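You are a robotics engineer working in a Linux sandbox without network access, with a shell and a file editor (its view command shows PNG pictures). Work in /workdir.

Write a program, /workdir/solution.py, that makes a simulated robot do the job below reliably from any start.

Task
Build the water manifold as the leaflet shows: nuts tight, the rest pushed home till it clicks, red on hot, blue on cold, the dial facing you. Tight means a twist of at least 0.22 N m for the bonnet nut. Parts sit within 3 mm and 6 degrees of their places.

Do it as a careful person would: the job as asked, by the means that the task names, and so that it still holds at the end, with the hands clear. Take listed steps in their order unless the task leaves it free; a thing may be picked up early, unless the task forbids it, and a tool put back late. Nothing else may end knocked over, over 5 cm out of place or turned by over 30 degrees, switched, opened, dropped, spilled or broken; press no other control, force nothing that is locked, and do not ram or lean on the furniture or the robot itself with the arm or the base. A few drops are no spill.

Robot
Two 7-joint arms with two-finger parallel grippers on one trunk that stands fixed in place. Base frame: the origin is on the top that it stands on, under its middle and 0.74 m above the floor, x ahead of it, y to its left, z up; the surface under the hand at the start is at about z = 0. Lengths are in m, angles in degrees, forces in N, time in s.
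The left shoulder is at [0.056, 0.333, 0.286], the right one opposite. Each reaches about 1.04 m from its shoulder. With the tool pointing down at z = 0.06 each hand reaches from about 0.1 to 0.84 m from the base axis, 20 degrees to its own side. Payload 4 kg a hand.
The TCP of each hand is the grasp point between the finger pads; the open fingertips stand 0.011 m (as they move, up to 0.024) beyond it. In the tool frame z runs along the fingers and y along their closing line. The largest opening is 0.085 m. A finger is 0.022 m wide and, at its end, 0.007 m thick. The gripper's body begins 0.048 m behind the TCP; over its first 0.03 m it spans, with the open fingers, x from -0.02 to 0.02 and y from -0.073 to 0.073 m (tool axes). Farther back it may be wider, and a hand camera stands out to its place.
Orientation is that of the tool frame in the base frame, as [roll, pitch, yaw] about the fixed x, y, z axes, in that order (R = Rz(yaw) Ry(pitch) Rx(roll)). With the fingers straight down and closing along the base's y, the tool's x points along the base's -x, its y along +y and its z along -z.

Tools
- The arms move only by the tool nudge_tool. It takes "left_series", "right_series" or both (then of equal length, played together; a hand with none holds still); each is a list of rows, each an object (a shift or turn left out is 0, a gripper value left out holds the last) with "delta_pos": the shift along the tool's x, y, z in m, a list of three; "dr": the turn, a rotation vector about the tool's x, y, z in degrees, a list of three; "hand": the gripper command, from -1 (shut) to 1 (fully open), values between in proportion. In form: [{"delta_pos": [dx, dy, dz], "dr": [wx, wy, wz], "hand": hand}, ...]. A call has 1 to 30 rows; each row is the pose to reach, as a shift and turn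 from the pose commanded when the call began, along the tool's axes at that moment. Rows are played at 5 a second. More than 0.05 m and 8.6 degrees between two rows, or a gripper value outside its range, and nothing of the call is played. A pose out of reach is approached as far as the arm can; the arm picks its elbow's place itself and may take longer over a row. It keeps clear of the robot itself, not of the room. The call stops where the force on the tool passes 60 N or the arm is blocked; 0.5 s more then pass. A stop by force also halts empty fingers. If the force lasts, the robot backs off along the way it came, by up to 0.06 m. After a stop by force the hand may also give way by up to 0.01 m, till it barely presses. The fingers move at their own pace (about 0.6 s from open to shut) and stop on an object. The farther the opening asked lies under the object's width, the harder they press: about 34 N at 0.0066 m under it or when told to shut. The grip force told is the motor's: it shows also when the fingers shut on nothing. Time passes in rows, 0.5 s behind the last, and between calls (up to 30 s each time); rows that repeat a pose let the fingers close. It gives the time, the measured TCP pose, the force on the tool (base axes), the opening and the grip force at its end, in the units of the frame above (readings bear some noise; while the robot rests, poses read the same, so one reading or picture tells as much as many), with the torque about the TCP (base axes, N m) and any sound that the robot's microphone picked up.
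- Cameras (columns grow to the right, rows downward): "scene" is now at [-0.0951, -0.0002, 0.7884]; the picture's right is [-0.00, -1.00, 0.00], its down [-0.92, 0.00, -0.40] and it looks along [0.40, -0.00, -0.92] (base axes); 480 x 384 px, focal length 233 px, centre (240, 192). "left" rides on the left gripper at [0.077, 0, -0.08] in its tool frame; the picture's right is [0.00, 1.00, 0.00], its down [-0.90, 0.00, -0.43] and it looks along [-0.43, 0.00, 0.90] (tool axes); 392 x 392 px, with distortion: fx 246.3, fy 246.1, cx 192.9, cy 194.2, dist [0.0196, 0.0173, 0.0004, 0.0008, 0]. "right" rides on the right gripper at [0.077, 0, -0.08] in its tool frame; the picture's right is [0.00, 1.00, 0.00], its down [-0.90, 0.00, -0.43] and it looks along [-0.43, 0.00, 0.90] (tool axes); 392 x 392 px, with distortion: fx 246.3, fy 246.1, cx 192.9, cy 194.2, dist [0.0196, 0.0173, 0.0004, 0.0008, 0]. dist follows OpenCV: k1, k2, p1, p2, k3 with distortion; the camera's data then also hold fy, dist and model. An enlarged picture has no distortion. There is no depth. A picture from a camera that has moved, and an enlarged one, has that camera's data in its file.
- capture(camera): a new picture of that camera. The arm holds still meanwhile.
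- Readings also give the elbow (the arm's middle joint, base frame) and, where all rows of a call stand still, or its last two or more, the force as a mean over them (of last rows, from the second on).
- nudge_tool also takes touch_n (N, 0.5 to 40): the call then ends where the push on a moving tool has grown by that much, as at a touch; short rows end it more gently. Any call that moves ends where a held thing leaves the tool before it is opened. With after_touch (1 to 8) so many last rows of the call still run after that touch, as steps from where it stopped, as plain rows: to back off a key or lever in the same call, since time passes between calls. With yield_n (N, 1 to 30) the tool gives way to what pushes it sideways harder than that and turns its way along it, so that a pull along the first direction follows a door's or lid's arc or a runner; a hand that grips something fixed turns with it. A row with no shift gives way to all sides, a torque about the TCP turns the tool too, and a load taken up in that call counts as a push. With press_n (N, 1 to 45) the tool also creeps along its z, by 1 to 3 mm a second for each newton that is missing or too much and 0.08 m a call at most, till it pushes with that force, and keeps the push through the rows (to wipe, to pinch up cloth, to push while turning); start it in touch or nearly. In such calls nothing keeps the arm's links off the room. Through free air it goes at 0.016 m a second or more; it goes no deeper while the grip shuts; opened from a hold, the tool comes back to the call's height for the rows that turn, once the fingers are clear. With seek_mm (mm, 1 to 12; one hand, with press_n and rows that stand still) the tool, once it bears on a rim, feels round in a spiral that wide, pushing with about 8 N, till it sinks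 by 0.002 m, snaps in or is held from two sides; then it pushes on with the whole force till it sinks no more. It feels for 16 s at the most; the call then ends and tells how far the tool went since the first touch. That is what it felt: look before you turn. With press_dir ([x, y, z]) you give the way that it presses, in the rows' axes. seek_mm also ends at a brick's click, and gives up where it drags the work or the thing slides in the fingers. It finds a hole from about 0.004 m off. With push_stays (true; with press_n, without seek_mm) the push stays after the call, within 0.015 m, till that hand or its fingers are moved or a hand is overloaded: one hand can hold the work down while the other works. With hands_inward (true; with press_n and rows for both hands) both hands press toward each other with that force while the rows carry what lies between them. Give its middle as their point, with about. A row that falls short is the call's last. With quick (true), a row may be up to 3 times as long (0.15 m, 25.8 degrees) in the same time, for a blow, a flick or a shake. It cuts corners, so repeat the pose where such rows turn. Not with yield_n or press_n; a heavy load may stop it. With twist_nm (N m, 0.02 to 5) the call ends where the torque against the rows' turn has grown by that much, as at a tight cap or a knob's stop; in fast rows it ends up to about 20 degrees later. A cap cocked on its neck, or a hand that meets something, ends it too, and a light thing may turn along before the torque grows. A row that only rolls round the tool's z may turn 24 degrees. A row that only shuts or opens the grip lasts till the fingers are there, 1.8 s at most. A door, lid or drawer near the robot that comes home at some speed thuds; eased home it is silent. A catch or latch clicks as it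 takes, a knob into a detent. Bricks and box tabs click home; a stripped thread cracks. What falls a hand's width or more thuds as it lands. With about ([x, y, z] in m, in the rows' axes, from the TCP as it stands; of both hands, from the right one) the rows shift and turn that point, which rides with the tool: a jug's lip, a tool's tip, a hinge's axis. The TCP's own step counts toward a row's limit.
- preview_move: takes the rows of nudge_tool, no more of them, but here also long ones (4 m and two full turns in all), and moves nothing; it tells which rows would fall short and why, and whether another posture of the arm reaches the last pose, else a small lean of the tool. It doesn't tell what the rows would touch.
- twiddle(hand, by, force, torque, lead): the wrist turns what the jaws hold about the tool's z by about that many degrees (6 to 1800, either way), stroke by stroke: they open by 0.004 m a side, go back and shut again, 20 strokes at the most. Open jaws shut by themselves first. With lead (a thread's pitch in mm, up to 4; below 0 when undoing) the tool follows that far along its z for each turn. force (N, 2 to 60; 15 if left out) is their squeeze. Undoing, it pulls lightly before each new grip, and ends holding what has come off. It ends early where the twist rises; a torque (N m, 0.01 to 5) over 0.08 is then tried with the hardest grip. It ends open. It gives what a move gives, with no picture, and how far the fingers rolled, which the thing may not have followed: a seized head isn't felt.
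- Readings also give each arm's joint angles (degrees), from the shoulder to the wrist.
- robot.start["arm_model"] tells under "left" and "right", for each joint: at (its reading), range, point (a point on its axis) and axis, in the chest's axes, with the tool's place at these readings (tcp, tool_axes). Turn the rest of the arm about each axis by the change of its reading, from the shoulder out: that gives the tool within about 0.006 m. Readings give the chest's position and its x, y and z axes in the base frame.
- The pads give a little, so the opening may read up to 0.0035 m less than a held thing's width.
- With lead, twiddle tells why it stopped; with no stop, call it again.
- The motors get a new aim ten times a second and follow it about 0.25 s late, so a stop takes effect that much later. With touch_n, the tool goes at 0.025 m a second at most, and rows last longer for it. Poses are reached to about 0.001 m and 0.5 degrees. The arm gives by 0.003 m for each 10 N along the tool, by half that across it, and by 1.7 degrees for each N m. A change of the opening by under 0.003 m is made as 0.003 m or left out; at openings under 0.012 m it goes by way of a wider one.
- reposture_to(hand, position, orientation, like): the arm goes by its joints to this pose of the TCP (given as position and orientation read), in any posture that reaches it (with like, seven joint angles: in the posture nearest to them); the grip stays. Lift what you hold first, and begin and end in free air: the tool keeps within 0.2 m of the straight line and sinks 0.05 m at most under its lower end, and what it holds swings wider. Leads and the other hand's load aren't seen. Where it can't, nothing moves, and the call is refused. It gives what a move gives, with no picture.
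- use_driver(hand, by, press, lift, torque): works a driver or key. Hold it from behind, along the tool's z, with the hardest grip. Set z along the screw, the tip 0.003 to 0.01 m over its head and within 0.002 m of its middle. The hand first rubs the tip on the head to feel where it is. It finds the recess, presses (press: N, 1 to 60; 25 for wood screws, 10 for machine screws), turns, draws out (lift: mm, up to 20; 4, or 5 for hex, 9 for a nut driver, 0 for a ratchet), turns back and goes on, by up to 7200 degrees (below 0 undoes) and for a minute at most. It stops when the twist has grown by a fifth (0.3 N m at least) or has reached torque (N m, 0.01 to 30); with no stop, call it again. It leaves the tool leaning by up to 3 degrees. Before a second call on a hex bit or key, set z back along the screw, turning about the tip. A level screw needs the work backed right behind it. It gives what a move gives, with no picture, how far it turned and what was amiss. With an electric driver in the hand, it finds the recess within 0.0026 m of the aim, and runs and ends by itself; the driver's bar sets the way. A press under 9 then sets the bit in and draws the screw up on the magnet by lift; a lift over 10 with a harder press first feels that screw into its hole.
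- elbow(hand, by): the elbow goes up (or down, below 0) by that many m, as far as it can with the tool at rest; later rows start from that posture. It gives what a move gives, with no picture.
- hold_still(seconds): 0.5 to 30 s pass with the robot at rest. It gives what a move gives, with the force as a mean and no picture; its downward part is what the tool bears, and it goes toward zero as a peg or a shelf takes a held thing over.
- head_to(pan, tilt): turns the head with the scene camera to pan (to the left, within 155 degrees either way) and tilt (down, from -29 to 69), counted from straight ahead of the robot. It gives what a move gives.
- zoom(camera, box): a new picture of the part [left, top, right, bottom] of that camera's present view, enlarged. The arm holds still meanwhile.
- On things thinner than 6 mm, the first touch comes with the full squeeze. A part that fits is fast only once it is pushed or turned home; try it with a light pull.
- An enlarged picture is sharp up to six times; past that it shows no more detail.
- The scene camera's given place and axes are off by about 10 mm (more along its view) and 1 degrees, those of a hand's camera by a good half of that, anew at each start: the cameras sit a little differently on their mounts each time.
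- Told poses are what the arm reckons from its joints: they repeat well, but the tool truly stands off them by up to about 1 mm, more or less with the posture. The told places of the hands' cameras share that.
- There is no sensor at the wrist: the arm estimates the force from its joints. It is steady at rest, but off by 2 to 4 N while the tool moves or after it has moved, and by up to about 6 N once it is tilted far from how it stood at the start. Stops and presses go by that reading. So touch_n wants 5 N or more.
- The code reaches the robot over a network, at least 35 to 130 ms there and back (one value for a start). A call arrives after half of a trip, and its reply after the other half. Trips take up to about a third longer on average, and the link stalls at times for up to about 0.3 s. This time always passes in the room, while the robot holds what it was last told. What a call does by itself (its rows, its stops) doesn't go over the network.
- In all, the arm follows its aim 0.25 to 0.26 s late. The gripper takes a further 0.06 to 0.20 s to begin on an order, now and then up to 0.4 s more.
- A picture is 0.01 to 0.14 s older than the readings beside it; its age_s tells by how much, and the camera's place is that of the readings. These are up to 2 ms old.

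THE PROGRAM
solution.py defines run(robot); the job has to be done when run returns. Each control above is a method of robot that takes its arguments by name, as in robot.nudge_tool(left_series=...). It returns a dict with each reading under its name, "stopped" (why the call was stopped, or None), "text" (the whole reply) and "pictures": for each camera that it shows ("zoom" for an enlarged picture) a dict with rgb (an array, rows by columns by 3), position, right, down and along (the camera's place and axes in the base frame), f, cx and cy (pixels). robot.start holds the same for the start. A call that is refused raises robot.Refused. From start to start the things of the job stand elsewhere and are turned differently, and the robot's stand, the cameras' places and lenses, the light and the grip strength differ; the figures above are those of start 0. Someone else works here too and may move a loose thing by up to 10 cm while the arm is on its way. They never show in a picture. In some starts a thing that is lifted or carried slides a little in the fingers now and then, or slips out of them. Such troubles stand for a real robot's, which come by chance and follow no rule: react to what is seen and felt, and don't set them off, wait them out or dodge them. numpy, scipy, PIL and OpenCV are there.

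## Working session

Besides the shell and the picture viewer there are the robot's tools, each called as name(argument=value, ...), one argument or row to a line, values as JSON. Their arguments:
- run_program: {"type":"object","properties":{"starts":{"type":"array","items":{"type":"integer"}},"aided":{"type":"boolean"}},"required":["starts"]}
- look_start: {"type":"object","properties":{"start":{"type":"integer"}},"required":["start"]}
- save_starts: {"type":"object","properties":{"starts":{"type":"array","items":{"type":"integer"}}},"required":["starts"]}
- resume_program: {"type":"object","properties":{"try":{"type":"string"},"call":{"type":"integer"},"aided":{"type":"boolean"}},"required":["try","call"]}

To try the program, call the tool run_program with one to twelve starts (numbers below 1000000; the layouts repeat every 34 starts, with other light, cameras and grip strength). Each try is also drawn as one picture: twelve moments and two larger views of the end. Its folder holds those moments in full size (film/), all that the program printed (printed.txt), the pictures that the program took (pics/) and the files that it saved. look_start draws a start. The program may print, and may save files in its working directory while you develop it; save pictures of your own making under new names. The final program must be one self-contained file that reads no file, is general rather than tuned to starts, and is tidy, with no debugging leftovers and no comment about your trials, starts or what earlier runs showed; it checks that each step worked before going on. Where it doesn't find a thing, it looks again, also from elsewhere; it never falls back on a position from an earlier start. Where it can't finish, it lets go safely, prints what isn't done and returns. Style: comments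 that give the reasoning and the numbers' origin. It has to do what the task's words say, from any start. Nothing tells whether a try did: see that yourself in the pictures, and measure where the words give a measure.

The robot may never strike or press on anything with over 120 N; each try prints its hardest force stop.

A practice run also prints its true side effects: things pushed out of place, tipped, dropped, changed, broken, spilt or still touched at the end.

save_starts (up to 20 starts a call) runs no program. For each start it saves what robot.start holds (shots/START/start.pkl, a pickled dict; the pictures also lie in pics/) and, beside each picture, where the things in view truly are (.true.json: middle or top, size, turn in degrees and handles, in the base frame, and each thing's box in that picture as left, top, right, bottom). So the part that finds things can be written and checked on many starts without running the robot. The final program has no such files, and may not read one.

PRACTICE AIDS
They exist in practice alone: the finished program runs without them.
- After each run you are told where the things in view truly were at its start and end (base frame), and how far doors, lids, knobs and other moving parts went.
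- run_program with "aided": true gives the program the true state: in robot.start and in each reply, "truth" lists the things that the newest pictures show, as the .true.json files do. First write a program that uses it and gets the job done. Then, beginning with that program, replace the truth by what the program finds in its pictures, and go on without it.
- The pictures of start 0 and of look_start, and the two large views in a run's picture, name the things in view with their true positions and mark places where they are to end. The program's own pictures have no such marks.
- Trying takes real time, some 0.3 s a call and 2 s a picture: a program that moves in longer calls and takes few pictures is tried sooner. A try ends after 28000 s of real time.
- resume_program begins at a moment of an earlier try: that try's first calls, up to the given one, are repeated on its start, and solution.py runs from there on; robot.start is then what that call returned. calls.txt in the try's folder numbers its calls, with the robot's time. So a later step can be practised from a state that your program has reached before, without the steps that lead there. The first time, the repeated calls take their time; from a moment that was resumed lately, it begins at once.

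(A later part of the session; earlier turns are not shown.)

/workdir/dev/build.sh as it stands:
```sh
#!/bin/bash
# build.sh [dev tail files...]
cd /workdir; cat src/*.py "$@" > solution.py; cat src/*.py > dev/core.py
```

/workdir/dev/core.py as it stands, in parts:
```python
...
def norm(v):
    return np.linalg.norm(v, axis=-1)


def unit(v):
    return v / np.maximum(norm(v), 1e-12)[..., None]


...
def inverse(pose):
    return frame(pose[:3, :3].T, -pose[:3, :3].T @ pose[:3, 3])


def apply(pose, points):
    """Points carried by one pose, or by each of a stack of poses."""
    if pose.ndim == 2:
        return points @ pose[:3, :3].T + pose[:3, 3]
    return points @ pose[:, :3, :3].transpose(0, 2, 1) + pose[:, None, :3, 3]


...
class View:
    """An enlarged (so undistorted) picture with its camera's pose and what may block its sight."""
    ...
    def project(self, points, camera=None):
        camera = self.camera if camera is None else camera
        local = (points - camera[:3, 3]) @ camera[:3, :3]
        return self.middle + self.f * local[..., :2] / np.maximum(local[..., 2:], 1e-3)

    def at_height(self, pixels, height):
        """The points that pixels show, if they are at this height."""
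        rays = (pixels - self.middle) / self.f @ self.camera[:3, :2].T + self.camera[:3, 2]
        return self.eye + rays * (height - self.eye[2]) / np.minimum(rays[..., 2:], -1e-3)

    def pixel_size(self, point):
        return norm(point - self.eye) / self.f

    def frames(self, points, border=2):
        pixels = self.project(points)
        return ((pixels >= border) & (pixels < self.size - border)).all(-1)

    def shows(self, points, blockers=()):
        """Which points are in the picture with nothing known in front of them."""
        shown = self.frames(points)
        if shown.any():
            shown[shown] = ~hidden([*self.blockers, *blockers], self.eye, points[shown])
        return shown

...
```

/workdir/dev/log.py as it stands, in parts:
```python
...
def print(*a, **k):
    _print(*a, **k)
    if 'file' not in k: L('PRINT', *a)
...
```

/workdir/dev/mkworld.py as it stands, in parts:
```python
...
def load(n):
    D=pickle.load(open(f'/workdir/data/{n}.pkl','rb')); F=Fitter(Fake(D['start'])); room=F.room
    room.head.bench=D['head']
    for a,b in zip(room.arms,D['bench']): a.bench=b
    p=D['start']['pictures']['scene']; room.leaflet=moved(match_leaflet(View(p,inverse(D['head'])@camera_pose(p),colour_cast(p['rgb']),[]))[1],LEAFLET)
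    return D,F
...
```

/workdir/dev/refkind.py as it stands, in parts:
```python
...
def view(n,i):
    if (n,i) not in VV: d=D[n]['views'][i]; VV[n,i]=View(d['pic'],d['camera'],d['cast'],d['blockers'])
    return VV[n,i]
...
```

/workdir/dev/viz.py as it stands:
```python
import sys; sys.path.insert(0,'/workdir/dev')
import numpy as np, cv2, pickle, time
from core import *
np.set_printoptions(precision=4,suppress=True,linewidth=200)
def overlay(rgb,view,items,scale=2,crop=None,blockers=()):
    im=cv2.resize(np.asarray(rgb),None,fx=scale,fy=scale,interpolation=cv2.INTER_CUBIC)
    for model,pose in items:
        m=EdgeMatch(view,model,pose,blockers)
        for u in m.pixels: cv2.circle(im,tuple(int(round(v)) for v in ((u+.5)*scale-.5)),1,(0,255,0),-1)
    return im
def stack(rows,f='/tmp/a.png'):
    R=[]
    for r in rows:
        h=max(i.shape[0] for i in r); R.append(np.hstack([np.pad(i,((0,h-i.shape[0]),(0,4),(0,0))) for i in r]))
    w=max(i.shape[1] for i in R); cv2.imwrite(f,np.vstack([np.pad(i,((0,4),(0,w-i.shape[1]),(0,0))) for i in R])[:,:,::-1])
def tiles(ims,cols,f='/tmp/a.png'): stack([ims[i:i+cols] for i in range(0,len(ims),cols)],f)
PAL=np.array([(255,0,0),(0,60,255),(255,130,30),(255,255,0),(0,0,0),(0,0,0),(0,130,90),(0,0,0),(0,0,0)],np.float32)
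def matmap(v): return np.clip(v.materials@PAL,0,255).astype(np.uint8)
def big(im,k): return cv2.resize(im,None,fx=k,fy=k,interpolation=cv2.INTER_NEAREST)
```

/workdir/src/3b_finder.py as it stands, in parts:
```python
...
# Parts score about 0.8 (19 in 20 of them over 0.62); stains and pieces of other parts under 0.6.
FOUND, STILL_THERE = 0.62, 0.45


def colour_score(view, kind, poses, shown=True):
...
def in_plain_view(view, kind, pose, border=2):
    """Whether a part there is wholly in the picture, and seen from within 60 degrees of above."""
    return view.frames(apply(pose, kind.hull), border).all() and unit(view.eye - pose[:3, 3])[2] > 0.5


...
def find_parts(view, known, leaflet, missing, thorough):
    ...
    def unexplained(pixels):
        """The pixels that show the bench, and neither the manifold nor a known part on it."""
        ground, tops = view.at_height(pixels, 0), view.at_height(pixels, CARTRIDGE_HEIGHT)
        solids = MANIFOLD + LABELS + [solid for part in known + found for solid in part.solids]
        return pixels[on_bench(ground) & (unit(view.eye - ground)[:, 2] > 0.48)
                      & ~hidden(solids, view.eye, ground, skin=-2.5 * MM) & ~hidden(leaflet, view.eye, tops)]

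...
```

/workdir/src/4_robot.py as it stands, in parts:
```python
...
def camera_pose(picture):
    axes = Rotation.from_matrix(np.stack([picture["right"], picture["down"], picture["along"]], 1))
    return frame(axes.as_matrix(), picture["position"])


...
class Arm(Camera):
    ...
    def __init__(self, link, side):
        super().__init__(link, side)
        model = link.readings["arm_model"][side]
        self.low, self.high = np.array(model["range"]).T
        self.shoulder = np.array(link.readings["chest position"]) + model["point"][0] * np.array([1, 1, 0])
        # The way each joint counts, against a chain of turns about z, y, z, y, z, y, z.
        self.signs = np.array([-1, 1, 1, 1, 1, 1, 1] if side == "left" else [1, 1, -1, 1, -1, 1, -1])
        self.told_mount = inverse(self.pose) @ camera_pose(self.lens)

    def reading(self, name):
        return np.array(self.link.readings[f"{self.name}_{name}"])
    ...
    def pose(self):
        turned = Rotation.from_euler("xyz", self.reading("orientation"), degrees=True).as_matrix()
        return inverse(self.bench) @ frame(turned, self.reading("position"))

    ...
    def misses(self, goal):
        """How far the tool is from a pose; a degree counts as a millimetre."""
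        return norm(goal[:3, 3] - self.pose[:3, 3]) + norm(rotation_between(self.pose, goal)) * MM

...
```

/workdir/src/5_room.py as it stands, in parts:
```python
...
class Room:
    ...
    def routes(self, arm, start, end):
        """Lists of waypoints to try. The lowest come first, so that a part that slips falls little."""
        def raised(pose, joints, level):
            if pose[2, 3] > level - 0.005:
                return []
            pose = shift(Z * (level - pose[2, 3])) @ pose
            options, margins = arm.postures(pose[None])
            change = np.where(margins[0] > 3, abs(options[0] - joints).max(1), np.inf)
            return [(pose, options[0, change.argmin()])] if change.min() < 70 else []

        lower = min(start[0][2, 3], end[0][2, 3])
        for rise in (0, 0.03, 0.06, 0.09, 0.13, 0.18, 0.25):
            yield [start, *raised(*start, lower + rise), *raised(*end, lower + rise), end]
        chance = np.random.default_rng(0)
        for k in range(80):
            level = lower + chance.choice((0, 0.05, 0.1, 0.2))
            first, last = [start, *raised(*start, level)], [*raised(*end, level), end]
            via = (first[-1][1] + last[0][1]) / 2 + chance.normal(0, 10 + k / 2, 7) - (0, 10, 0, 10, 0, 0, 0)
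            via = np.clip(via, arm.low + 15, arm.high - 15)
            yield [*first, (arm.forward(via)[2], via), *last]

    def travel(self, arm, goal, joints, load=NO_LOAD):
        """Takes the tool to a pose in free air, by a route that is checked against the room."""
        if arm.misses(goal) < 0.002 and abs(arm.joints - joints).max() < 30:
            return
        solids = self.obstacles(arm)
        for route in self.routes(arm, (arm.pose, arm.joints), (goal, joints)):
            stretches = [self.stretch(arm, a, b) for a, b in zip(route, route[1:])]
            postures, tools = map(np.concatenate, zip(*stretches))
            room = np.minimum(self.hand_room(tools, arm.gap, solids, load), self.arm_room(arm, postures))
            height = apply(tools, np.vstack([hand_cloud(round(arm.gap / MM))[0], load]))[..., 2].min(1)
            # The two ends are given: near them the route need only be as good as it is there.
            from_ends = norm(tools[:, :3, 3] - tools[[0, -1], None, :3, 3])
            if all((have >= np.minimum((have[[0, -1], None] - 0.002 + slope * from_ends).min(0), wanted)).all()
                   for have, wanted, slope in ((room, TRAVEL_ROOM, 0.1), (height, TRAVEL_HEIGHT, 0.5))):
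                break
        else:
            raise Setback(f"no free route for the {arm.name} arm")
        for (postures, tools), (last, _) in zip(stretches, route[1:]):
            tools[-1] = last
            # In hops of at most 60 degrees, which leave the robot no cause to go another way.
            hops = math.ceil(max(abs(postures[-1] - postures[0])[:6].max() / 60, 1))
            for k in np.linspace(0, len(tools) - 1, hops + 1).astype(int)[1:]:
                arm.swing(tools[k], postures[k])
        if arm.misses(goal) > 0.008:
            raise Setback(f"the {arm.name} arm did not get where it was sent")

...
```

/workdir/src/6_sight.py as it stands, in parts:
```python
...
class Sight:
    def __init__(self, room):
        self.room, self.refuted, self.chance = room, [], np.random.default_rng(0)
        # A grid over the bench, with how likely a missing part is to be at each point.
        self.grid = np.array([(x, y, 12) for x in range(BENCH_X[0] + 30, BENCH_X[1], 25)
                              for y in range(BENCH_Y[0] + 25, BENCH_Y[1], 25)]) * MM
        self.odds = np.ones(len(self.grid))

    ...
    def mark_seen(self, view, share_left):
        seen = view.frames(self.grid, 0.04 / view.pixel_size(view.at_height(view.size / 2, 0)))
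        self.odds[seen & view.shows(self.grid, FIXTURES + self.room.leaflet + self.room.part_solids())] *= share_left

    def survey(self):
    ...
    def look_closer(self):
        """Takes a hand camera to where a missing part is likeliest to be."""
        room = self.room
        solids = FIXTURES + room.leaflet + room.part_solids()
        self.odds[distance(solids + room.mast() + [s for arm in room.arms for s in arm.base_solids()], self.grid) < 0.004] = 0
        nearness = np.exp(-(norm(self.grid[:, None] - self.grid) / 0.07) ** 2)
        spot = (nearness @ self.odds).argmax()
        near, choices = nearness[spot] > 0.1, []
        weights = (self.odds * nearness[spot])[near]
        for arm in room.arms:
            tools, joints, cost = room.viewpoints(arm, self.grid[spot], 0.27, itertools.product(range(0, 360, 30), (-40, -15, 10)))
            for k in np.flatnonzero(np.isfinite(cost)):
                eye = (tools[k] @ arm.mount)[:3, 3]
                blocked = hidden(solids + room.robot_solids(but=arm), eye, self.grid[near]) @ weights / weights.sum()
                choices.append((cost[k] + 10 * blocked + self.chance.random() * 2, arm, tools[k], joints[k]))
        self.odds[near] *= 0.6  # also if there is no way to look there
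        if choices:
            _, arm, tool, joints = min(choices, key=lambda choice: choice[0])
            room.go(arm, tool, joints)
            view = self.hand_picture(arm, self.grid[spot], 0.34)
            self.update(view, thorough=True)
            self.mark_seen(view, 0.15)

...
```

```bash
cd /workdir && python - <<'EOF'
import sys; sys.path.insert(0,'dev')
from viz import *
D=pickle.load(open('runs/018_start0/views.pkl','rb'))
T={}
for n,ts in D['truth'].items():
    for t in ts: T[(t['name'],tuple(np.round(t['centre'],2)))]=t
B=D['bench'][0]
for k,t in sorted(T.items()): print(k[0],apply(inverse(B),np.array(t['centre']))*1000, t.get('size'))
V=[v for v in D['views'] if v['tag']=='survey'][:6]
print([(k,(p[:3,3]*1000).round(),r,round(s,2)) for k,p,r,s in [v for v in D['views'] if v['tag']=='look_closer'][0]['loose']])
tiles([v['pic']['rgb'] for v in V],3)
EOF
sed -n 230,400p runs/018_start0/log.txt | grep -v "look_closer\|PRINT" | head -30 | cut -c1-200
```

```text
blue pipe stub [-136.9112 -245.8219   15.7497] [0.016, 0.016, 0.1]
blue pipe stub [-137.2303  248.1778   16.2244] [0.016, 0.016, 0.1]
blue valve wheel [ -90.7511 -491.7863    9.522 ] [0.039, 0.039, 0.019]
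blue valve wheel [100.639  452.3371  10.4654] [0.039, 0.039, 0.019]
bonnet nut [-302.8838 -285.9214    7.6799] [0.038, 0.038, 0.015]
bonnet nut [-234.2294  249.1228    8.2071] [0.038, 0.038, 0.015]
bonnet nut [ -77.8496 -338.776     7.6715] [0.038, 0.038, 0.015]
bonnet nut [-59.318  386.2357   8.3717] [0.038, 0.038, 0.015]
hammer arrester [-142.3176  384.1773   13.3541] [0.026, 0.026, 0.096]
red pipe stub [-136.9396 -201.8219   15.792 ] [0.016, 0.016, 0.1]
red pipe stub [-137.2019  204.1778   16.1821] [0.016, 0.016, 0.1]
red valve wheel [-233.2944  349.1215   10.3033] [0.039, 0.039, 0.019]
red valve wheel [ 113.2262 -456.6545    9.5941] [0.039, 0.039, 0.019]
valve cartridge [-153.7948 -428.8424   25.5706] [0.02, 0.02, 0.052]
valve cartridge [-151.1592  135.1592   26.1132] [0.02, 0.02, 0.052]
valve cartridge [-151.1717  134.0919   96.1122] [0.02, 0.02, 0.052]
valve cartridge [-152.1775  134.0615  127.112 ] [0.02, 0.02, 0.052]
valve cartridge [-119.1249   82.1799   26.0683] [0.02, 0.02, 0.052]
valve cartridge [ -1.1709 135.1965  88.1415] [0.02, 0.02, 0.052]
valve cartridge [ -0.1709 135.1971  88.1416] [0.02, 0.02, 0.052]
valve cartridge [ -0.1758 135.1722 114.1416] [0.02, 0.02, 0.052]
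valve cartridge [ -0.1774 135.1635 123.1416] [0.02, 0.02, 0.052]
valve cartridge [67.9196 13.3007 26.0373] [0.02, 0.02, 0.052]
[('red pipe stub', array([-186.,  203.,   16.]), 'lying', np.float64(0.93)), ('valve cartridge', array([-151.,  134.,    0.]), 'upright', np.float64(0.85)), ('valve cartridge', array([-119.,   81.,    0.]), 'upright', np.float64(0.86)), ('hammer arrester', array([  99., -263.,   13.]), 'lying', np.float64(0.82)), ('pressure gauge', array([  94., -292.,   11.]), 'face down', np.float64(0.77)), ('red valve wheel', array([ 112., -456.,    0.]), 'upright', np.float64(0.93)), ('bonnet nut', array([ -78., -339.,    0.]), 'upright', np.float64(0.82)), ('blue valve wheel', array([100., 452.,   0.]), 'upright', np.float64(0.88)), ('bonnet nut', array([-59., 385.,   0.]), 'upright', np.float64(0.89)), ('red pipe stub', array([-187., -202.,   16.]), 'lying', np.float64(0.93)), ('blue valve wheel', array([ -91., -491.,    0.]), 'upright', np.float64(0.81)), ('blue pipe stub', array([-187., -246.,   16.]), 'lying', np.float64(0.89)), ('valve cartridge', array([-154., -428.,    0.]), 'upright', np.float64(0.62)), ('bonnet nut', array([-303., -286.,    0.]), 'upright', np.float64(0.8)), ('hammer arrester', array([-179.,  352.,   13.]), 'lying', np.float64(0.76)), ('blue pipe stub', array([-187.,  247.,   16.]), 'lying', np.float64(0.86)), ('bonnet nut', array([-233.,  249.,    0.]), 'upright', np.float64(0.87)), ('valve cartridge', array([67., 13.,  0.]), 'upright', np.float64(0.75))]
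 181    471   248          travel right [[ 256.3 -346.   110.3] z[0.32, 0.56, -0.77]] arr(7,) arr(0, 3)
 184    491   252          travel right [[ -17.4 -376.  1150.7] z[0.85, -0.0, 0.53]] arr(7,)
 186    497   254          travel left [[-494.4   20.   165. ] z[0.22, -0.13, -0.97]] arr(7,) arr(0, 3)
 192    512   262          travel left [[-319.1  598.6  117.6] z[0.56, -0.32, -0.77]] arr(7,) arr(0, 3)
 192    512   265          !travel: no free route for the left arm
 192    512   265          travel left [[224.2 413.  117.6] z[0.56, 0.32, -0.77]] arr(7,) arr(0, 3)
 192    512   267          !travel: no free route for the left arm
 192    512   267          travel left [[ -17.6  284.3 1151.1] z[0.85, 0.0, 0.53]] arr(7,)
 192    512   269          !travel: no free route for the left arm
 192    512   270          travel left [[-163.3  621.2  165. ] z[0.13, -0.22, -0.97]] arr(7,) arr(0, 3)
 192    512   272          !travel: no free route for the left arm
 192    512   272          travel left [[ -17.6  284.3 1151.1] z[0.85, 0.0, 0.53]] arr(7,)
 192    512   274          !travel: no free route for the left arm
 192    512   274          travel left [[266.7 481.7 165. ] z[0.26, 0.0, -0.97]] arr(7,) arr(0, 3)
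 192    512   276          !travel: no free route for the left arm
 192    512   277          travel left [[ -17.6  284.3 1151.1] z[0.85, 0.0, 0.53]] arr(7,)
 192    512   278          !travel: no free route for the left arm
 192    512   279          travel left [[-373.3  435.6  117.6] z[-0.0, -0.64, -0.77]] arr(7,) arr(0, 3)
 192    512   281          !travel: no free route for the left arm
 192    512   282          travel left [[-158.8  533.3  165. ] z[-0.22, -0.13, -0.97]] arr(7,) arr(0, 3)
 192    512   284          !travel: no free route for the left arm
 192    512   284          travel left [[ -17.6  284.3 1151.1] z[0.85, 0.0, 0.53]] arr(7,)
 192    512   286          !travel: no free route for the left arm
 192    512   286          travel left [[ -17.6  284.3 1151.1] z[0.85, 0.0, 0.53]] arr(7,)
 192    512   288          !travel: no free route for the left arm
 192    512   288          travel left [[-60.  639.4 165. ] z[-0.13, -0.22, -0.97]] arr(7,) arr(0, 3)
 192    512   291          !travel: no free route for the left arm
 192    512   291          travel left [[ -17.6  284.3 1151.1] z[0.85, 0.0, 0.53]] arr(7,)
 192    512   293          !travel: no free route for the left arm
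 192    512   293          travel left [[273.8 441.7 165. ] z[0.22, 0.13, -0.97]] arr(7,) arr(0, 3)
```

View /tmp/a.png

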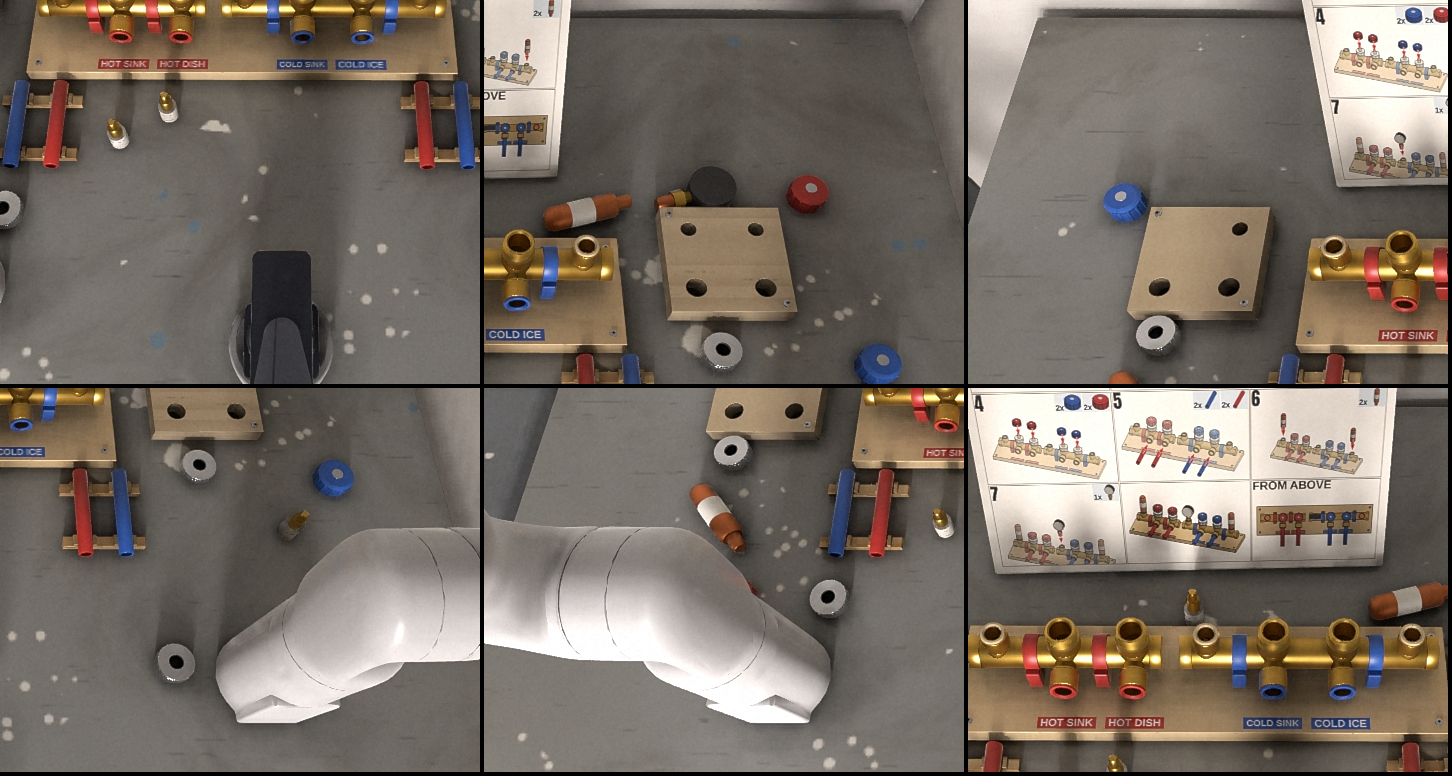

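```bash
cd /workdir && python - <<'EOF'
import sys; sys.path.insert(0,'dev')
from viz import *
D=pickle.load(open('runs/018_start0/views.pkl','rb'))
V=[v for v in D['views'] if v['tag']=='look_closer']
P=np.array([-.2333,.349,.01]); ims=[]
for d in V:
    v=View(d['pic'],d['camera'],d['cast'],d['blockers'])
    if v.frames(P[None])[0]:
        print(d['n'],v.project(P),v.shows(P[None]),unit(v.eye-P),v.eye*1000); ims.append(d['pic']['rgb'])
tiles(ims,3)
EOF
```

```text
42 [339.5458 193.9334] [ True] [0.8221 0.4219 0.3822] [ 14.513  476.1886 125.2225]
55 [380.3729 301.7604] [False] [-0.7481 -0.4848  0.4531] [-578.8351  125.0617  219.2543]
91 [322.5356 233.6598] [ True] [-0.9499  0.1178  0.2895] [-616.9783  396.5902  126.9525]
108 [ 14.9674 238.3607] [ True] [0.0114 0.9668 0.2552] [-228.1407  786.2652  125.4205]
125 [134.6275 196.0672] [ True] [ 0.6794 -0.6072  0.4119] [-42.2357 178.2268 125.8427]
194 [123.6333 241.0059] [False] [-0.6553 -0.6997  0.2846] [-501.4507   62.713   126.4649]
```

View /tmp/a.png

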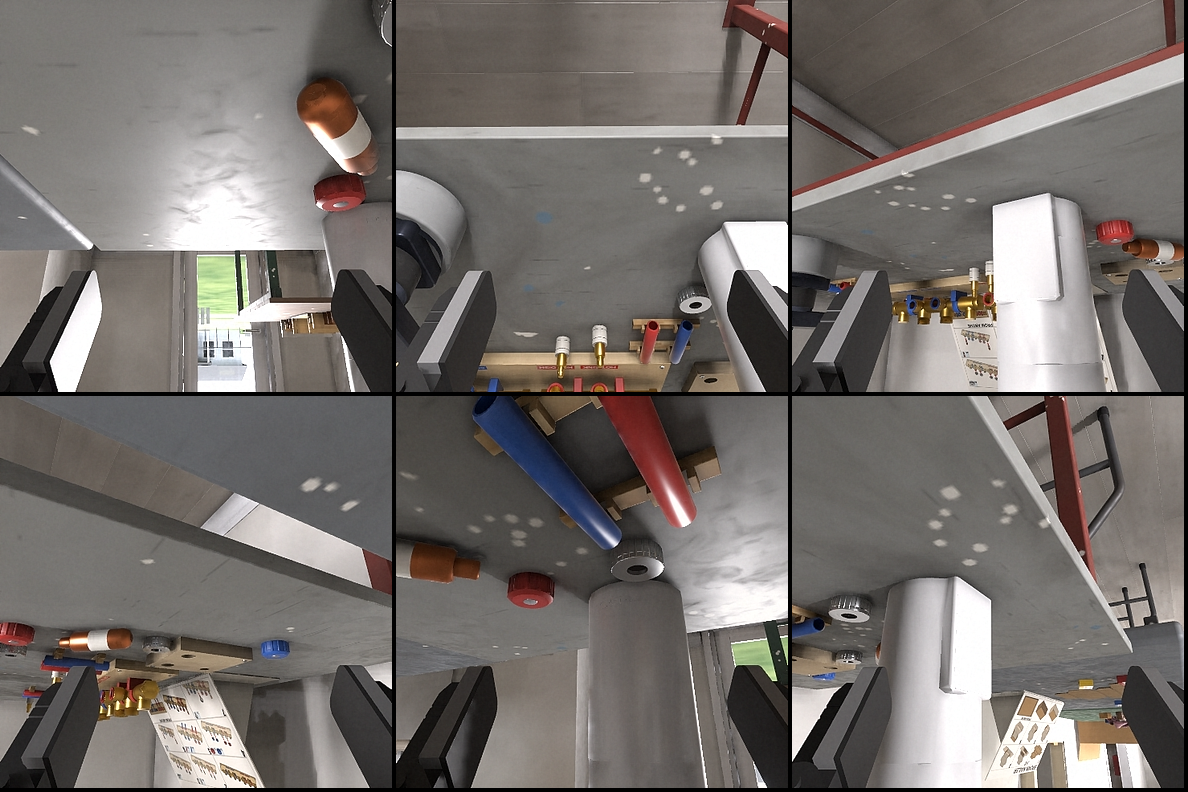

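```bash
cd /workdir && cat > dev/ed.py <<'EOF'
def sub(f, old, new, n=1):
    p='/workdir/src/'+f; s=open(p).read()
    assert s.count(old)==n, (f, s.count(old), old[:80])
    open(p,'w').write(s.replace(old,new))
def cut(f, start, end, new):
    """Replace from the line starting with `start` up to (not including) `end`."""
    p='/workdir/src/'+f; s=open(p).read()
    assert s.count(start)==1, (f, s.count(start), start)
    i=s.index(start); j=s.index(end,i+len(start)) if end else len(s)
    open(p,'w').write(s[:i]+new+s[j:])
EOF
python - <<'EOF'
import sys; sys.path.insert(0,'dev')
from ed import *
sub('6_sight.py',"""        # A grid over the bench, with how likely a missing part is to be at each point.
""","""        # A grid over the bench, with how likely a missing part is to be at each point. Before any
        # look, that is the less the farther from the manifold.
""")
sub('6_sight.py',"self.odds = np.ones(len(self.grid))","self.odds = np.exp(-norm(self.grid / (0.3, 0.6, 1)) ** 2)")
sub('6_sight.py',"""        seen = view.frames(self.grid, 0.04 / view.pixel_size(view.at_height(view.size / 2, 0)))
""","""        seen = view.frames(self.grid, 0.04 / view.pixel_size(view.at_height(view.size / 2, 0)))
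        seen &= unit(view.eye - self.grid)[:, 2] > STEEP
""")
sub('6_sight.py',"itertools.product(range(0, 360, 30), (-40, -15, 10)))","itertools.product(range(0, 360, 30), (-20, 0, 25)))")
sub('3b_finder.py',"FOUND, STILL_THERE = 0.62, 0.45\n","FOUND, STILL_THERE = 0.62, 0.45\nSTEEP = 0.5  # the sine of the lowest angle from which parts are told apart\n")
sub('3b_finder.py','''    """Whether a part there is wholly in the picture, and seen from within 60 degrees of above."""''','''    """Whether a part there is wholly in the picture, and seen from high enough."""''')
sub('3b_finder.py',"unit(view.eye - pose[:3, 3])[2] > 0.5","unit(view.eye - pose[:3, 3])[2] > STEEP")
sub('3b_finder.py',"(unit(view.eye - ground)[:, 2] > 0.48)","(unit(view.eye - ground)[:, 2] > STEEP)")
sub('5_room.py',"""        chance = np.random.default_rng(0)
        for k in range(80):""","""        for k in range(1, len(arm.trail) + 1):  # out of a tight corner the way it came
            for rise in (0.06, 0.18):
                yield [start, *arm.trail[:-k - 1:-1], *raised(*end, end[0][2, 3] + rise), end]
        chance = np.random.default_rng(0)
        for k in range(80):""")
sub('5_room.py',"""        if arm.misses(goal) > 0.008:""","""        arm.trail = [*arm.trail, *route][-8:]
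        if arm.misses(goal) > 0.008:""")
sub('4_robot.py',"""        self.told_mount = inverse(self.pose) @ camera_pose(self.lens)
""","""        self.told_mount = inverse(self.pose) @ camera_pose(self.lens)
        self.trail = []  # its last waypoints, as (pose, joints)
""")
EOF
dev/build.sh dev/log.py; python - <<'EOF'
import cv2
im=cv2.imread('/workdir/runs/018_start0/pics/'+sorted(__import__('os').listdir('/workdir/runs/018_start0/pics'))[0]); import os
print(sorted(os.listdir('/workdir/runs/018_start0/pics'))[:12])
EOF
```

```text
['000_left.json', '000_left.png', '000_right.json', '000_right.png', '000_scene.json', '000_scene.png', '001_zoom.json', '001_zoom.png', '002_zoom.json', '002_zoom.png', '008_zoom.json', '008_zoom.png']
```

run_program(
  starts=[0],
  aided=true,
)

```text
start 0: the program ran to its end; ended at 1179 s after 339 calls; force stops 0; side effects: wm pipe hot a is still touched; picture: runs/019_start0/film.png
truly, at the start (base frame, m): valve cartridge middle [0.256, 0.127, 0.026], turned -137.0 degrees; valve cartridge middle [0.224, 0.18, 0.026], turned -85.0 degrees; valve cartridge middle [0.221, -0.384, 0.026], turned -142.0 degrees; valve cartridge middle [0.443, 0.058, 0.026], turned -55.0 degrees; bonnet nut middle [0.141, 0.294, 0.008], turned 175.0 degrees; red pipe stub middle [0.238, -0.157, 0.016], turned -90.0 degrees; bonnet nut middle [0.316, 0.431, 0.008], turned -137.0 degrees; red valve wheel middle [0.488, -0.412, 0.01], turned 21.0 degrees; red pipe stub middle [0.238, 0.249, 0.016], turned -90.0 degrees; bonnet nut middle [0.297, -0.294, 0.008], turned 116.0 degrees; blue valve wheel middle [0.476, 0.497, 0.01], turned -123.0 degrees; blue pipe stub middle [0.238, -0.201, 0.016], turned -90.0 degrees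; bonnet nut middle [0.072, -0.241, 0.008], turned -100.0 degrees; blue valve wheel middle [0.284, -0.447, 0.01], turned -48.0 degrees; blue pipe stub middle [0.238, 0.293, 0.016], turned -90.0 degrees; hammer arrester middle [0.233, 0.429, 0.013], turned -47.0 degrees
truly, at the end (base frame, m): valve cartridge middle [0.374, 0.113, 0.088], turned 76.0 degrees; valve cartridge middle [0.375, -0.023, 0.088], turned 163.0 degrees; bonnet nut middle [0.375, 0.113, 0.082], turned 156.0 degrees; red valve wheel middle [0.375, 0.181, 0.112], turned 121.0 degrees; red pipe stub middle [0.369, 0.332, 1.157], turned -180.0 degrees; bonnet nut middle [0.375, 0.18, 0.082], turned 136.0 degrees; red valve wheel middle [0.374, 0.113, 0.112], turned -141.0 degrees; red pipe stub middle [0.299, 0.18, 0.046], turned -90.0 degrees; bonnet nut middle [0.375, -0.09, 0.082], turned -52.0 degrees; blue valve wheel middle [0.375, -0.023, 0.112], turned 79.0 degrees; blue pipe stub middle [0.238, -0.201, 0.016], turned -90.0 degrees; bonnet nut middle [0.375, -0.023, 0.082], turned 90.0 degrees; blue valve wheel middle [0.376, -0.09, 0.112], turned -120.0 degrees; blue pipe stub middle [0.238, 0.293, 0.016], turned -90.0 degrees; hammer arrester middle [0.233, 0.429, 0.013], turned -47.0 degrees; hammer arrester middle [0.462, -0.172, 0.013], turned 16.0 degrees
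Setback: no free route for the left arm.
Setback: the red pipe stub sits too badly in the fingers.
Setback: the red pipe stub sits too badly in the fingers.
Setback: the red pipe stub sits too badly in the fingers.
Setback: the red pipe stub sits too badly in the fingers.
Setback: the red pipe stub sits too badly in the fingers.
Setback: the red pipe stub sits too badly in the fingers.
Setback: the red pipe stub sits too badly in the fingers.
Setback: the red pipe stub sits too badly in the fingers.
Setback: the red pipe stub sits too badly in the fingers.
Setback: the red pipe stub sits too badly in the fingers.
Setback: the red pipe stub sits too badly in the fingers.
Setback: the red pipe stub sits too badly in the fingers.
Setback: the red pipe stub sits too badly in the fingers.
Setback: the red pipe stub sits too badly in the fingers.
Setback: the red pipe stub sits too badly in the fingers.
Setback: the red pipe stub sits too badly in the fingers.
Setback: the red pipe stub sits too badly in the fingers.
Setback: the red pipe stub sits too badly in the fingers.
Setback: the red pipe stub sits too badly in the fingers.
Setback: the red pipe stub sits too badly in the fingers.
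Setback: the red pipe stub sits too badly in the fingers.
Setback: the red pipe stub sits too badly in the fingers.
Setback: the red pipe stub sits too badly in the fingers.
Setback: the red pipe stub sits too badly in the fingers.
Setback: the red pipe stub sits too badly in the fingers.
Setback: the red pipe stub sits too badly in the fingers.
Setback: the red pipe stub sits too badly in the fingers.
Setback: the red pipe stub sits too badly in the fingers.
Not done: the red pipe stub at y = 68 mm, the blue pipe stub at y = -68 mm, the blue pipe stub at y = -135 mm, the hammer arrester at y = 200 mm, the hammer arrester at y = -200 mm, the pressure gauge at y = -3 mm.
calls 339 clock 1179 real 590
```

```bash
cd /workdir && f=runs/019_start0/log.txt; grep -n "next_move\|heard\|stopped\|!\|=inspect\|local_shift \[\|take_stock  \|rolled" $f | grep -v "  next_move" | head -90 | cut -c1-215
```

```text
51:  47    133    89      =take_stock  missing []
53:  47    133    89      =next_move (Plan(0.0 right <valve cartridge upright [-151.   134.6   26. ] s0.85> w14 tilt 0/0), <cartridge@135>) 
78:  58    157    99          =local_shift [0.3 0.4 0.1] 
89:  63    168   103        =inspect ([[ -0.1 134.9  59.5] z[0.0, 0.0, 1.0]], 0.7945228, 0.4453) 
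91:  63    168   103      =take_stock  missing []
93:  63    168   104      =next_move (Plan(0.0 right <valve cartridge upright [-118.7   82.    26. ] s0.89> w14 tilt 0/0), <cartridge@68>) 
118:  73    194   114          =local_shift [0.1 0.3 0.2] 
129:  78    204   118        =inspect ([[-0.1 68.2 61.4] z[0.0, 0.0, 1.0]], 0.87720907, 0.7308) 
131:  78    204   118      =take_stock  missing []
133:  78    204   118      =next_move (Plan(0.0 left <valve cartridge upright [67.4 13.1 26. ] s0.73> w14 tilt 0/0), <cartridge@-68>) 
159:  90    238   135          =local_shift [ 0.2 -0.2  0. ] 
170:  95    248   139        =inspect ([[  0.1 -67.9  59.5] z[0.0, 0.0, 1.0]], 0.8175803, 0.4419) 
172:  95    248   139      =take_stock  missing []
174:  95    248   139      =next_move (Plan(0.8 left <valve cartridge upright [-154.  -429.5   26. ] s0.70> w14 tilt 15/15), <cartridge@-135>) 
199: 105    271   148          =local_shift [ 0.  -0.2 -0.3] 
210: 110    281   153        =inspect ([[   0.3 -135.3   63.9] z[0.0, 0.0, 1.0]], 0.8854767, 0.7557) 
213: 110    281   153      =take_stock  missing []
215: 110    281   153      =next_move (Plan(0.6 left <bonnet nut upright [-60.1 386.6   7.5] s0.81> w38 tilt 15/15), <nut@135>) 
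240: 121    302   164          =local_shift [-0.   0.4 -0.1] 
251: 126    314   172        =inspect ([[  0.1 134.8  79.6] z[0.0, 0.0, 1.0]], 0.877, 0.902) 
258: 130    371   197          . twidd l n0 {'by': 720} p[  0.2 134.7 102.7] gap 56.7 f[-1.1  0.9  0.3] fingers rolled: 720.0
259: 131    422   219          . twidd l n0 {'by': 720} p[  0.1 135.2 102. ] gap 57.0 f[-0.9  2.   0.1] fingers rolled: 384.0 stopped: the twist at the wrist rose to the torque asked for
262: 132    424   220      =take_stock  missing []
264: 132    424   221      =next_move (Plan(1.3 right <bonnet nut upright [-233.4  249.1    7.5] s0.87> w38 tilt 30/30), <nut@68>) 
290: 145    451   234          =local_shift [ 0.8  0.2 -0. ] 
301: 150    463   241        =inspect ([[ 0.6 68.3 79.1] z[0.0, 0.0, 1.0]], 0.6929, 0.8922) 
308: 154    531   268          . twidd r n0 {'by': 720} p[  0.3  68.2 103.4] gap 56.7 f[ 0.   0.  -1.1] fingers rolled: 720.0
309: 155    574   287          . twidd r n0 {'by': 720} p[  0.4  67.8 101.8] gap 56.0 f[ 1.  -0.3 -0.7] fingers rolled: 375.0 stopped: the twist at the wrist rose to the torque asked for
312: 156    576   288      =take_stock  missing []
314: 156    576   288      =next_move (Plan(1.3 left <bonnet nut upright [-302.8 -285.4    7.5] s0.79> w38 tilt 30/30), <nut@-68>) 
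340: 170    609   303          =local_shift [0.4 0.4 0.1] 
351: 175    621   309        =inspect ([[ -0.  -67.9  79.2] z[0.0, 0.0, 1.0]], 0.9047, 0.9029) 
358: 179    688   338          . twidd l n0 {'by': 720} p[  0.2 -67.7 102.2] gap 56.7 f[-0.3  1.7  0.7] fingers rolled: 720.0
359: 180    730   360          . twidd l n0 {'by': 720} p[ -0.1 -67.5 100.8] gap 57.0 f[1.2 1.  0.7] fingers rolled: 368.0 stopped: the twist at the wrist rose to the torque asked for
362: 181    732   361      =take_stock  missing []
364: 181    732   361      =next_move (Plan(0.6 left <bonnet nut upright [ -77.9 -338.5    7.5] s0.81> w38 tilt 15/15), <nut@-135>) 
389: 193    760   375          =local_shift [ 0.  -0.2 -0.2] 
400: 198    772   382        =inspect ([[  -0.1 -135.1   79.2] z[0.0, 0.0, 1.0]], 0.9027, 0.9479) 
407: 202    838   411          . twidd l n0 {'by': 720} p[   0.1 -134.7  102.5] gap 56.7 f[-0.   2.3  1.8] fingers rolled: 720.0
408: 203    879   432          . twidd l n0 {'by': 720} p[  -0.3 -135.2  101. ] gap 56.7 f[ 0.8  1.2 -1.3] fingers rolled: 366.0 stopped: the twist at the wrist rose to the torque asked for
412: 204    881   433      =take_stock  missing []
414: 204    881   433      =next_move (Plan(2.5 left <red valve wheel upright [-234.8  349.2    9.5] s0.84> w40 tilt 30/30), <wheel@135>) 
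439: 218    906   448          =local_shift [0.1 1.  0. ] 
444: 221    913   453            . nudge l n15 {'touch_n': 20} p[ -1.6 128.2 130.6] gap 38.5 f[-1.3  2.5  2.9] stopped in row 10 (left hand): the force on the tool changed by as much as was asked; the commanded pose
452: 224    917   455        =inspect ([[ -0.2 134.9 103.5] z[0.0, 0.0, 1.0]], 0.8729676, 1) 
459: 228    927   459          . nudge l n14 {'touch_n': 8} p[ -0.1 134.7 146.5] gap 0.0 f[-2.6  1.8  1.5] stopped in row 11 (left hand): the force on the tool changed by as much as was asked; the commanded pose now
461: 229    931   461            . nudge l n22 {'touch_n': 34} p[  0.1 134.7 145.4] gap 0.0 f[-0.8  1.8  1.8] heard: snap stopped in row 17 (left hand): the force on the tool changed by as much as was asked; the com
465: 231    934   462      =take_stock  missing []
467: 231    934   462      =next_move (Plan(0.2 right <red valve wheel upright [ 111.6 -455.8    9.5] s0.93> w40 tilt 0/0), <wheel@68>) 
493: 247    966   479          =local_shift [ 0.3 -0.   0. ] 
498: 250    974   483            . nudge r n15 {'touch_n': 20} p[  0.1  68.8 128.6] gap 38.5 f[ 0.3 -1.1  0.9] stopped in row 13 (right hand): the force on the tool changed by as much as was asked; the commanded pos
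506: 253    978   485        =inspect ([[ -0.5  67.9 102.5] z[0.0, 0.0, 1.0]], 0.86958796, 1) 
513: 257    987   489          . nudge r n15 {'touch_n': 8} p[  0.3  67.6 146.4] gap 0.0 f[ 2.3 -0.4  0.5] stopped in row 12 (right hand): the force on the tool changed by as much as was asked; the commanded pose no
515: 258    992   492            . nudge r n22 {'touch_n': 34} p[ -0.1  67.4 145.3] gap 0.0 f[ 0.4 -1.9  1.5] heard: snap stopped in row 22 (right hand): the force on the tool changed by as much as was asked; the co
519: 260    995   494      =take_stock  missing []
521: 260    995   494      =next_move (Plan(0.2 left <blue valve wheel upright [100.2 451.9   9.5] s0.87> w40 tilt 0/0), <wheel@-68>) 
547: 275   1033   514          =local_shift [ 0.2 -0.3  0.1] 
552: 278   1041   519            . nudge l n15 {'touch_n': 20} p[  0.3 -68.7 128.1] gap 38.8 f[-1.   2.4  1.8] stopped in row 13 (left hand): the force on the tool changed by as much as was asked; the commanded pose
560: 281   1045   521        =inspect ([[  0.2 -68.  103.8] z[0.0, 0.0, 1.0]], 0.8604606, 1) 
567: 285   1054   525          . nudge l n14 {'touch_n': 8} p[  0.4 -68.  146.2] gap 0.0 f[-0.7  1.4  0.9] stopped in row 13 (left hand): the force on the tool changed by as much as was asked; the commanded pose now
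569: 286   1059   527            . nudge l n22 {'touch_n': 34} p[  0.6 -67.3 144.9] gap 0.0 f[-1.5  1.1  1.4] heard: snap stopped in row 20 (left hand): the force on the tool changed by as much as was asked; the com
573: 288   1062   528      =take_stock  missing []
575: 288   1062   529      =next_move (Plan(0.7 right <blue valve wheel upright [ -91.2 -491.6    9.5] s0.88> w40 tilt 15/15), <wheel@-135>) 
601: 302   1092   543          =local_shift [ 0.4 -0.2 -0.1] 
606: 305   1100   549            . nudge r n15 {'touch_n': 20} p[   0.9 -138.7  128.5] gap 38.8 f[ 1.5 -0.6  0.3] heard: snap stopped in row 12 (right hand): the force on the tool changed by as much as was asked; th
614: 308   1104   551        =inspect ([[   0.6 -134.9  101.2] z[0.0, 0.0, 1.0]], 0.87961155, 1) 
617: 308   1104   551      =take_stock  missing []
619: 308   1104   551      =next_move (Plan(0.0 right <red pipe stub lying [-136.6  203.7   16. ] s0.86> w16 tilt 0/0), <stub@135>) 
644: 320   1129   563          =local_shift [1.4 0.2 0. ] 
649: 323   1138   569            . nudge r n15 {'touch_n': 20} p[-77.4 135.1  58.2] gap 15.7 f[-18.   -1.8   3.2] heard: snap
657: 326   1142   571        =inspect ([[-25.7 135.1  45.5] z[-1.0, 0.0, 0.0]], 0.91268426, 0.75) 
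659: 326   1142   571      =take_stock  missing []
661: 326   1142   572      =next_move (Plan(0.1 left <red pipe stub lying [-137.1 -201.7   16. ] s0.93> w16 tilt 0/15), <stub@68>) 
679: 337   1169   584            !travel: no free route for the left arm
680: 337   1169   584          !carry: no free route for the left arm
681: 337   1169   584        !put_in: no free route for the left arm
682: 337   1169   584      !fit: no free route for the left arm
686: 337   1169   584        !carry: the red pipe stub sits too badly in the fingers
687: 337   1169   584      !put_down: the red pipe stub sits too badly in the fingers
691: 337   1169   584        !carry: the red pipe stub sits too badly in the fingers
692: 337   1169   584      !put_down: the red pipe stub sits too badly in the fingers
696: 337   1169   584        !carry: the red pipe stub sits too badly in the fingers
697: 337   1169   584      !put_down: the red pipe stub sits too badly in the fingers
701: 337   1169   584        !carry: the red pipe stub sits too badly in the fingers
702: 337   1169   584      !put_down: the red pipe stub sits too badly in the fingers
706: 337   1169   584        !carry: the red pipe stub sits too badly in the fingers
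707: 337   1169   584      !put_down: the red pipe stub sits too badly in the fingers
711: 337   1169   584        !carry: the red pipe stub sits too badly in the fingers
712: 337   1169   584      !put_down: the red pipe stub sits too badly in the fingers
716: 337   1169   585        !carry: the red pipe stub sits too badly in the fingers
```

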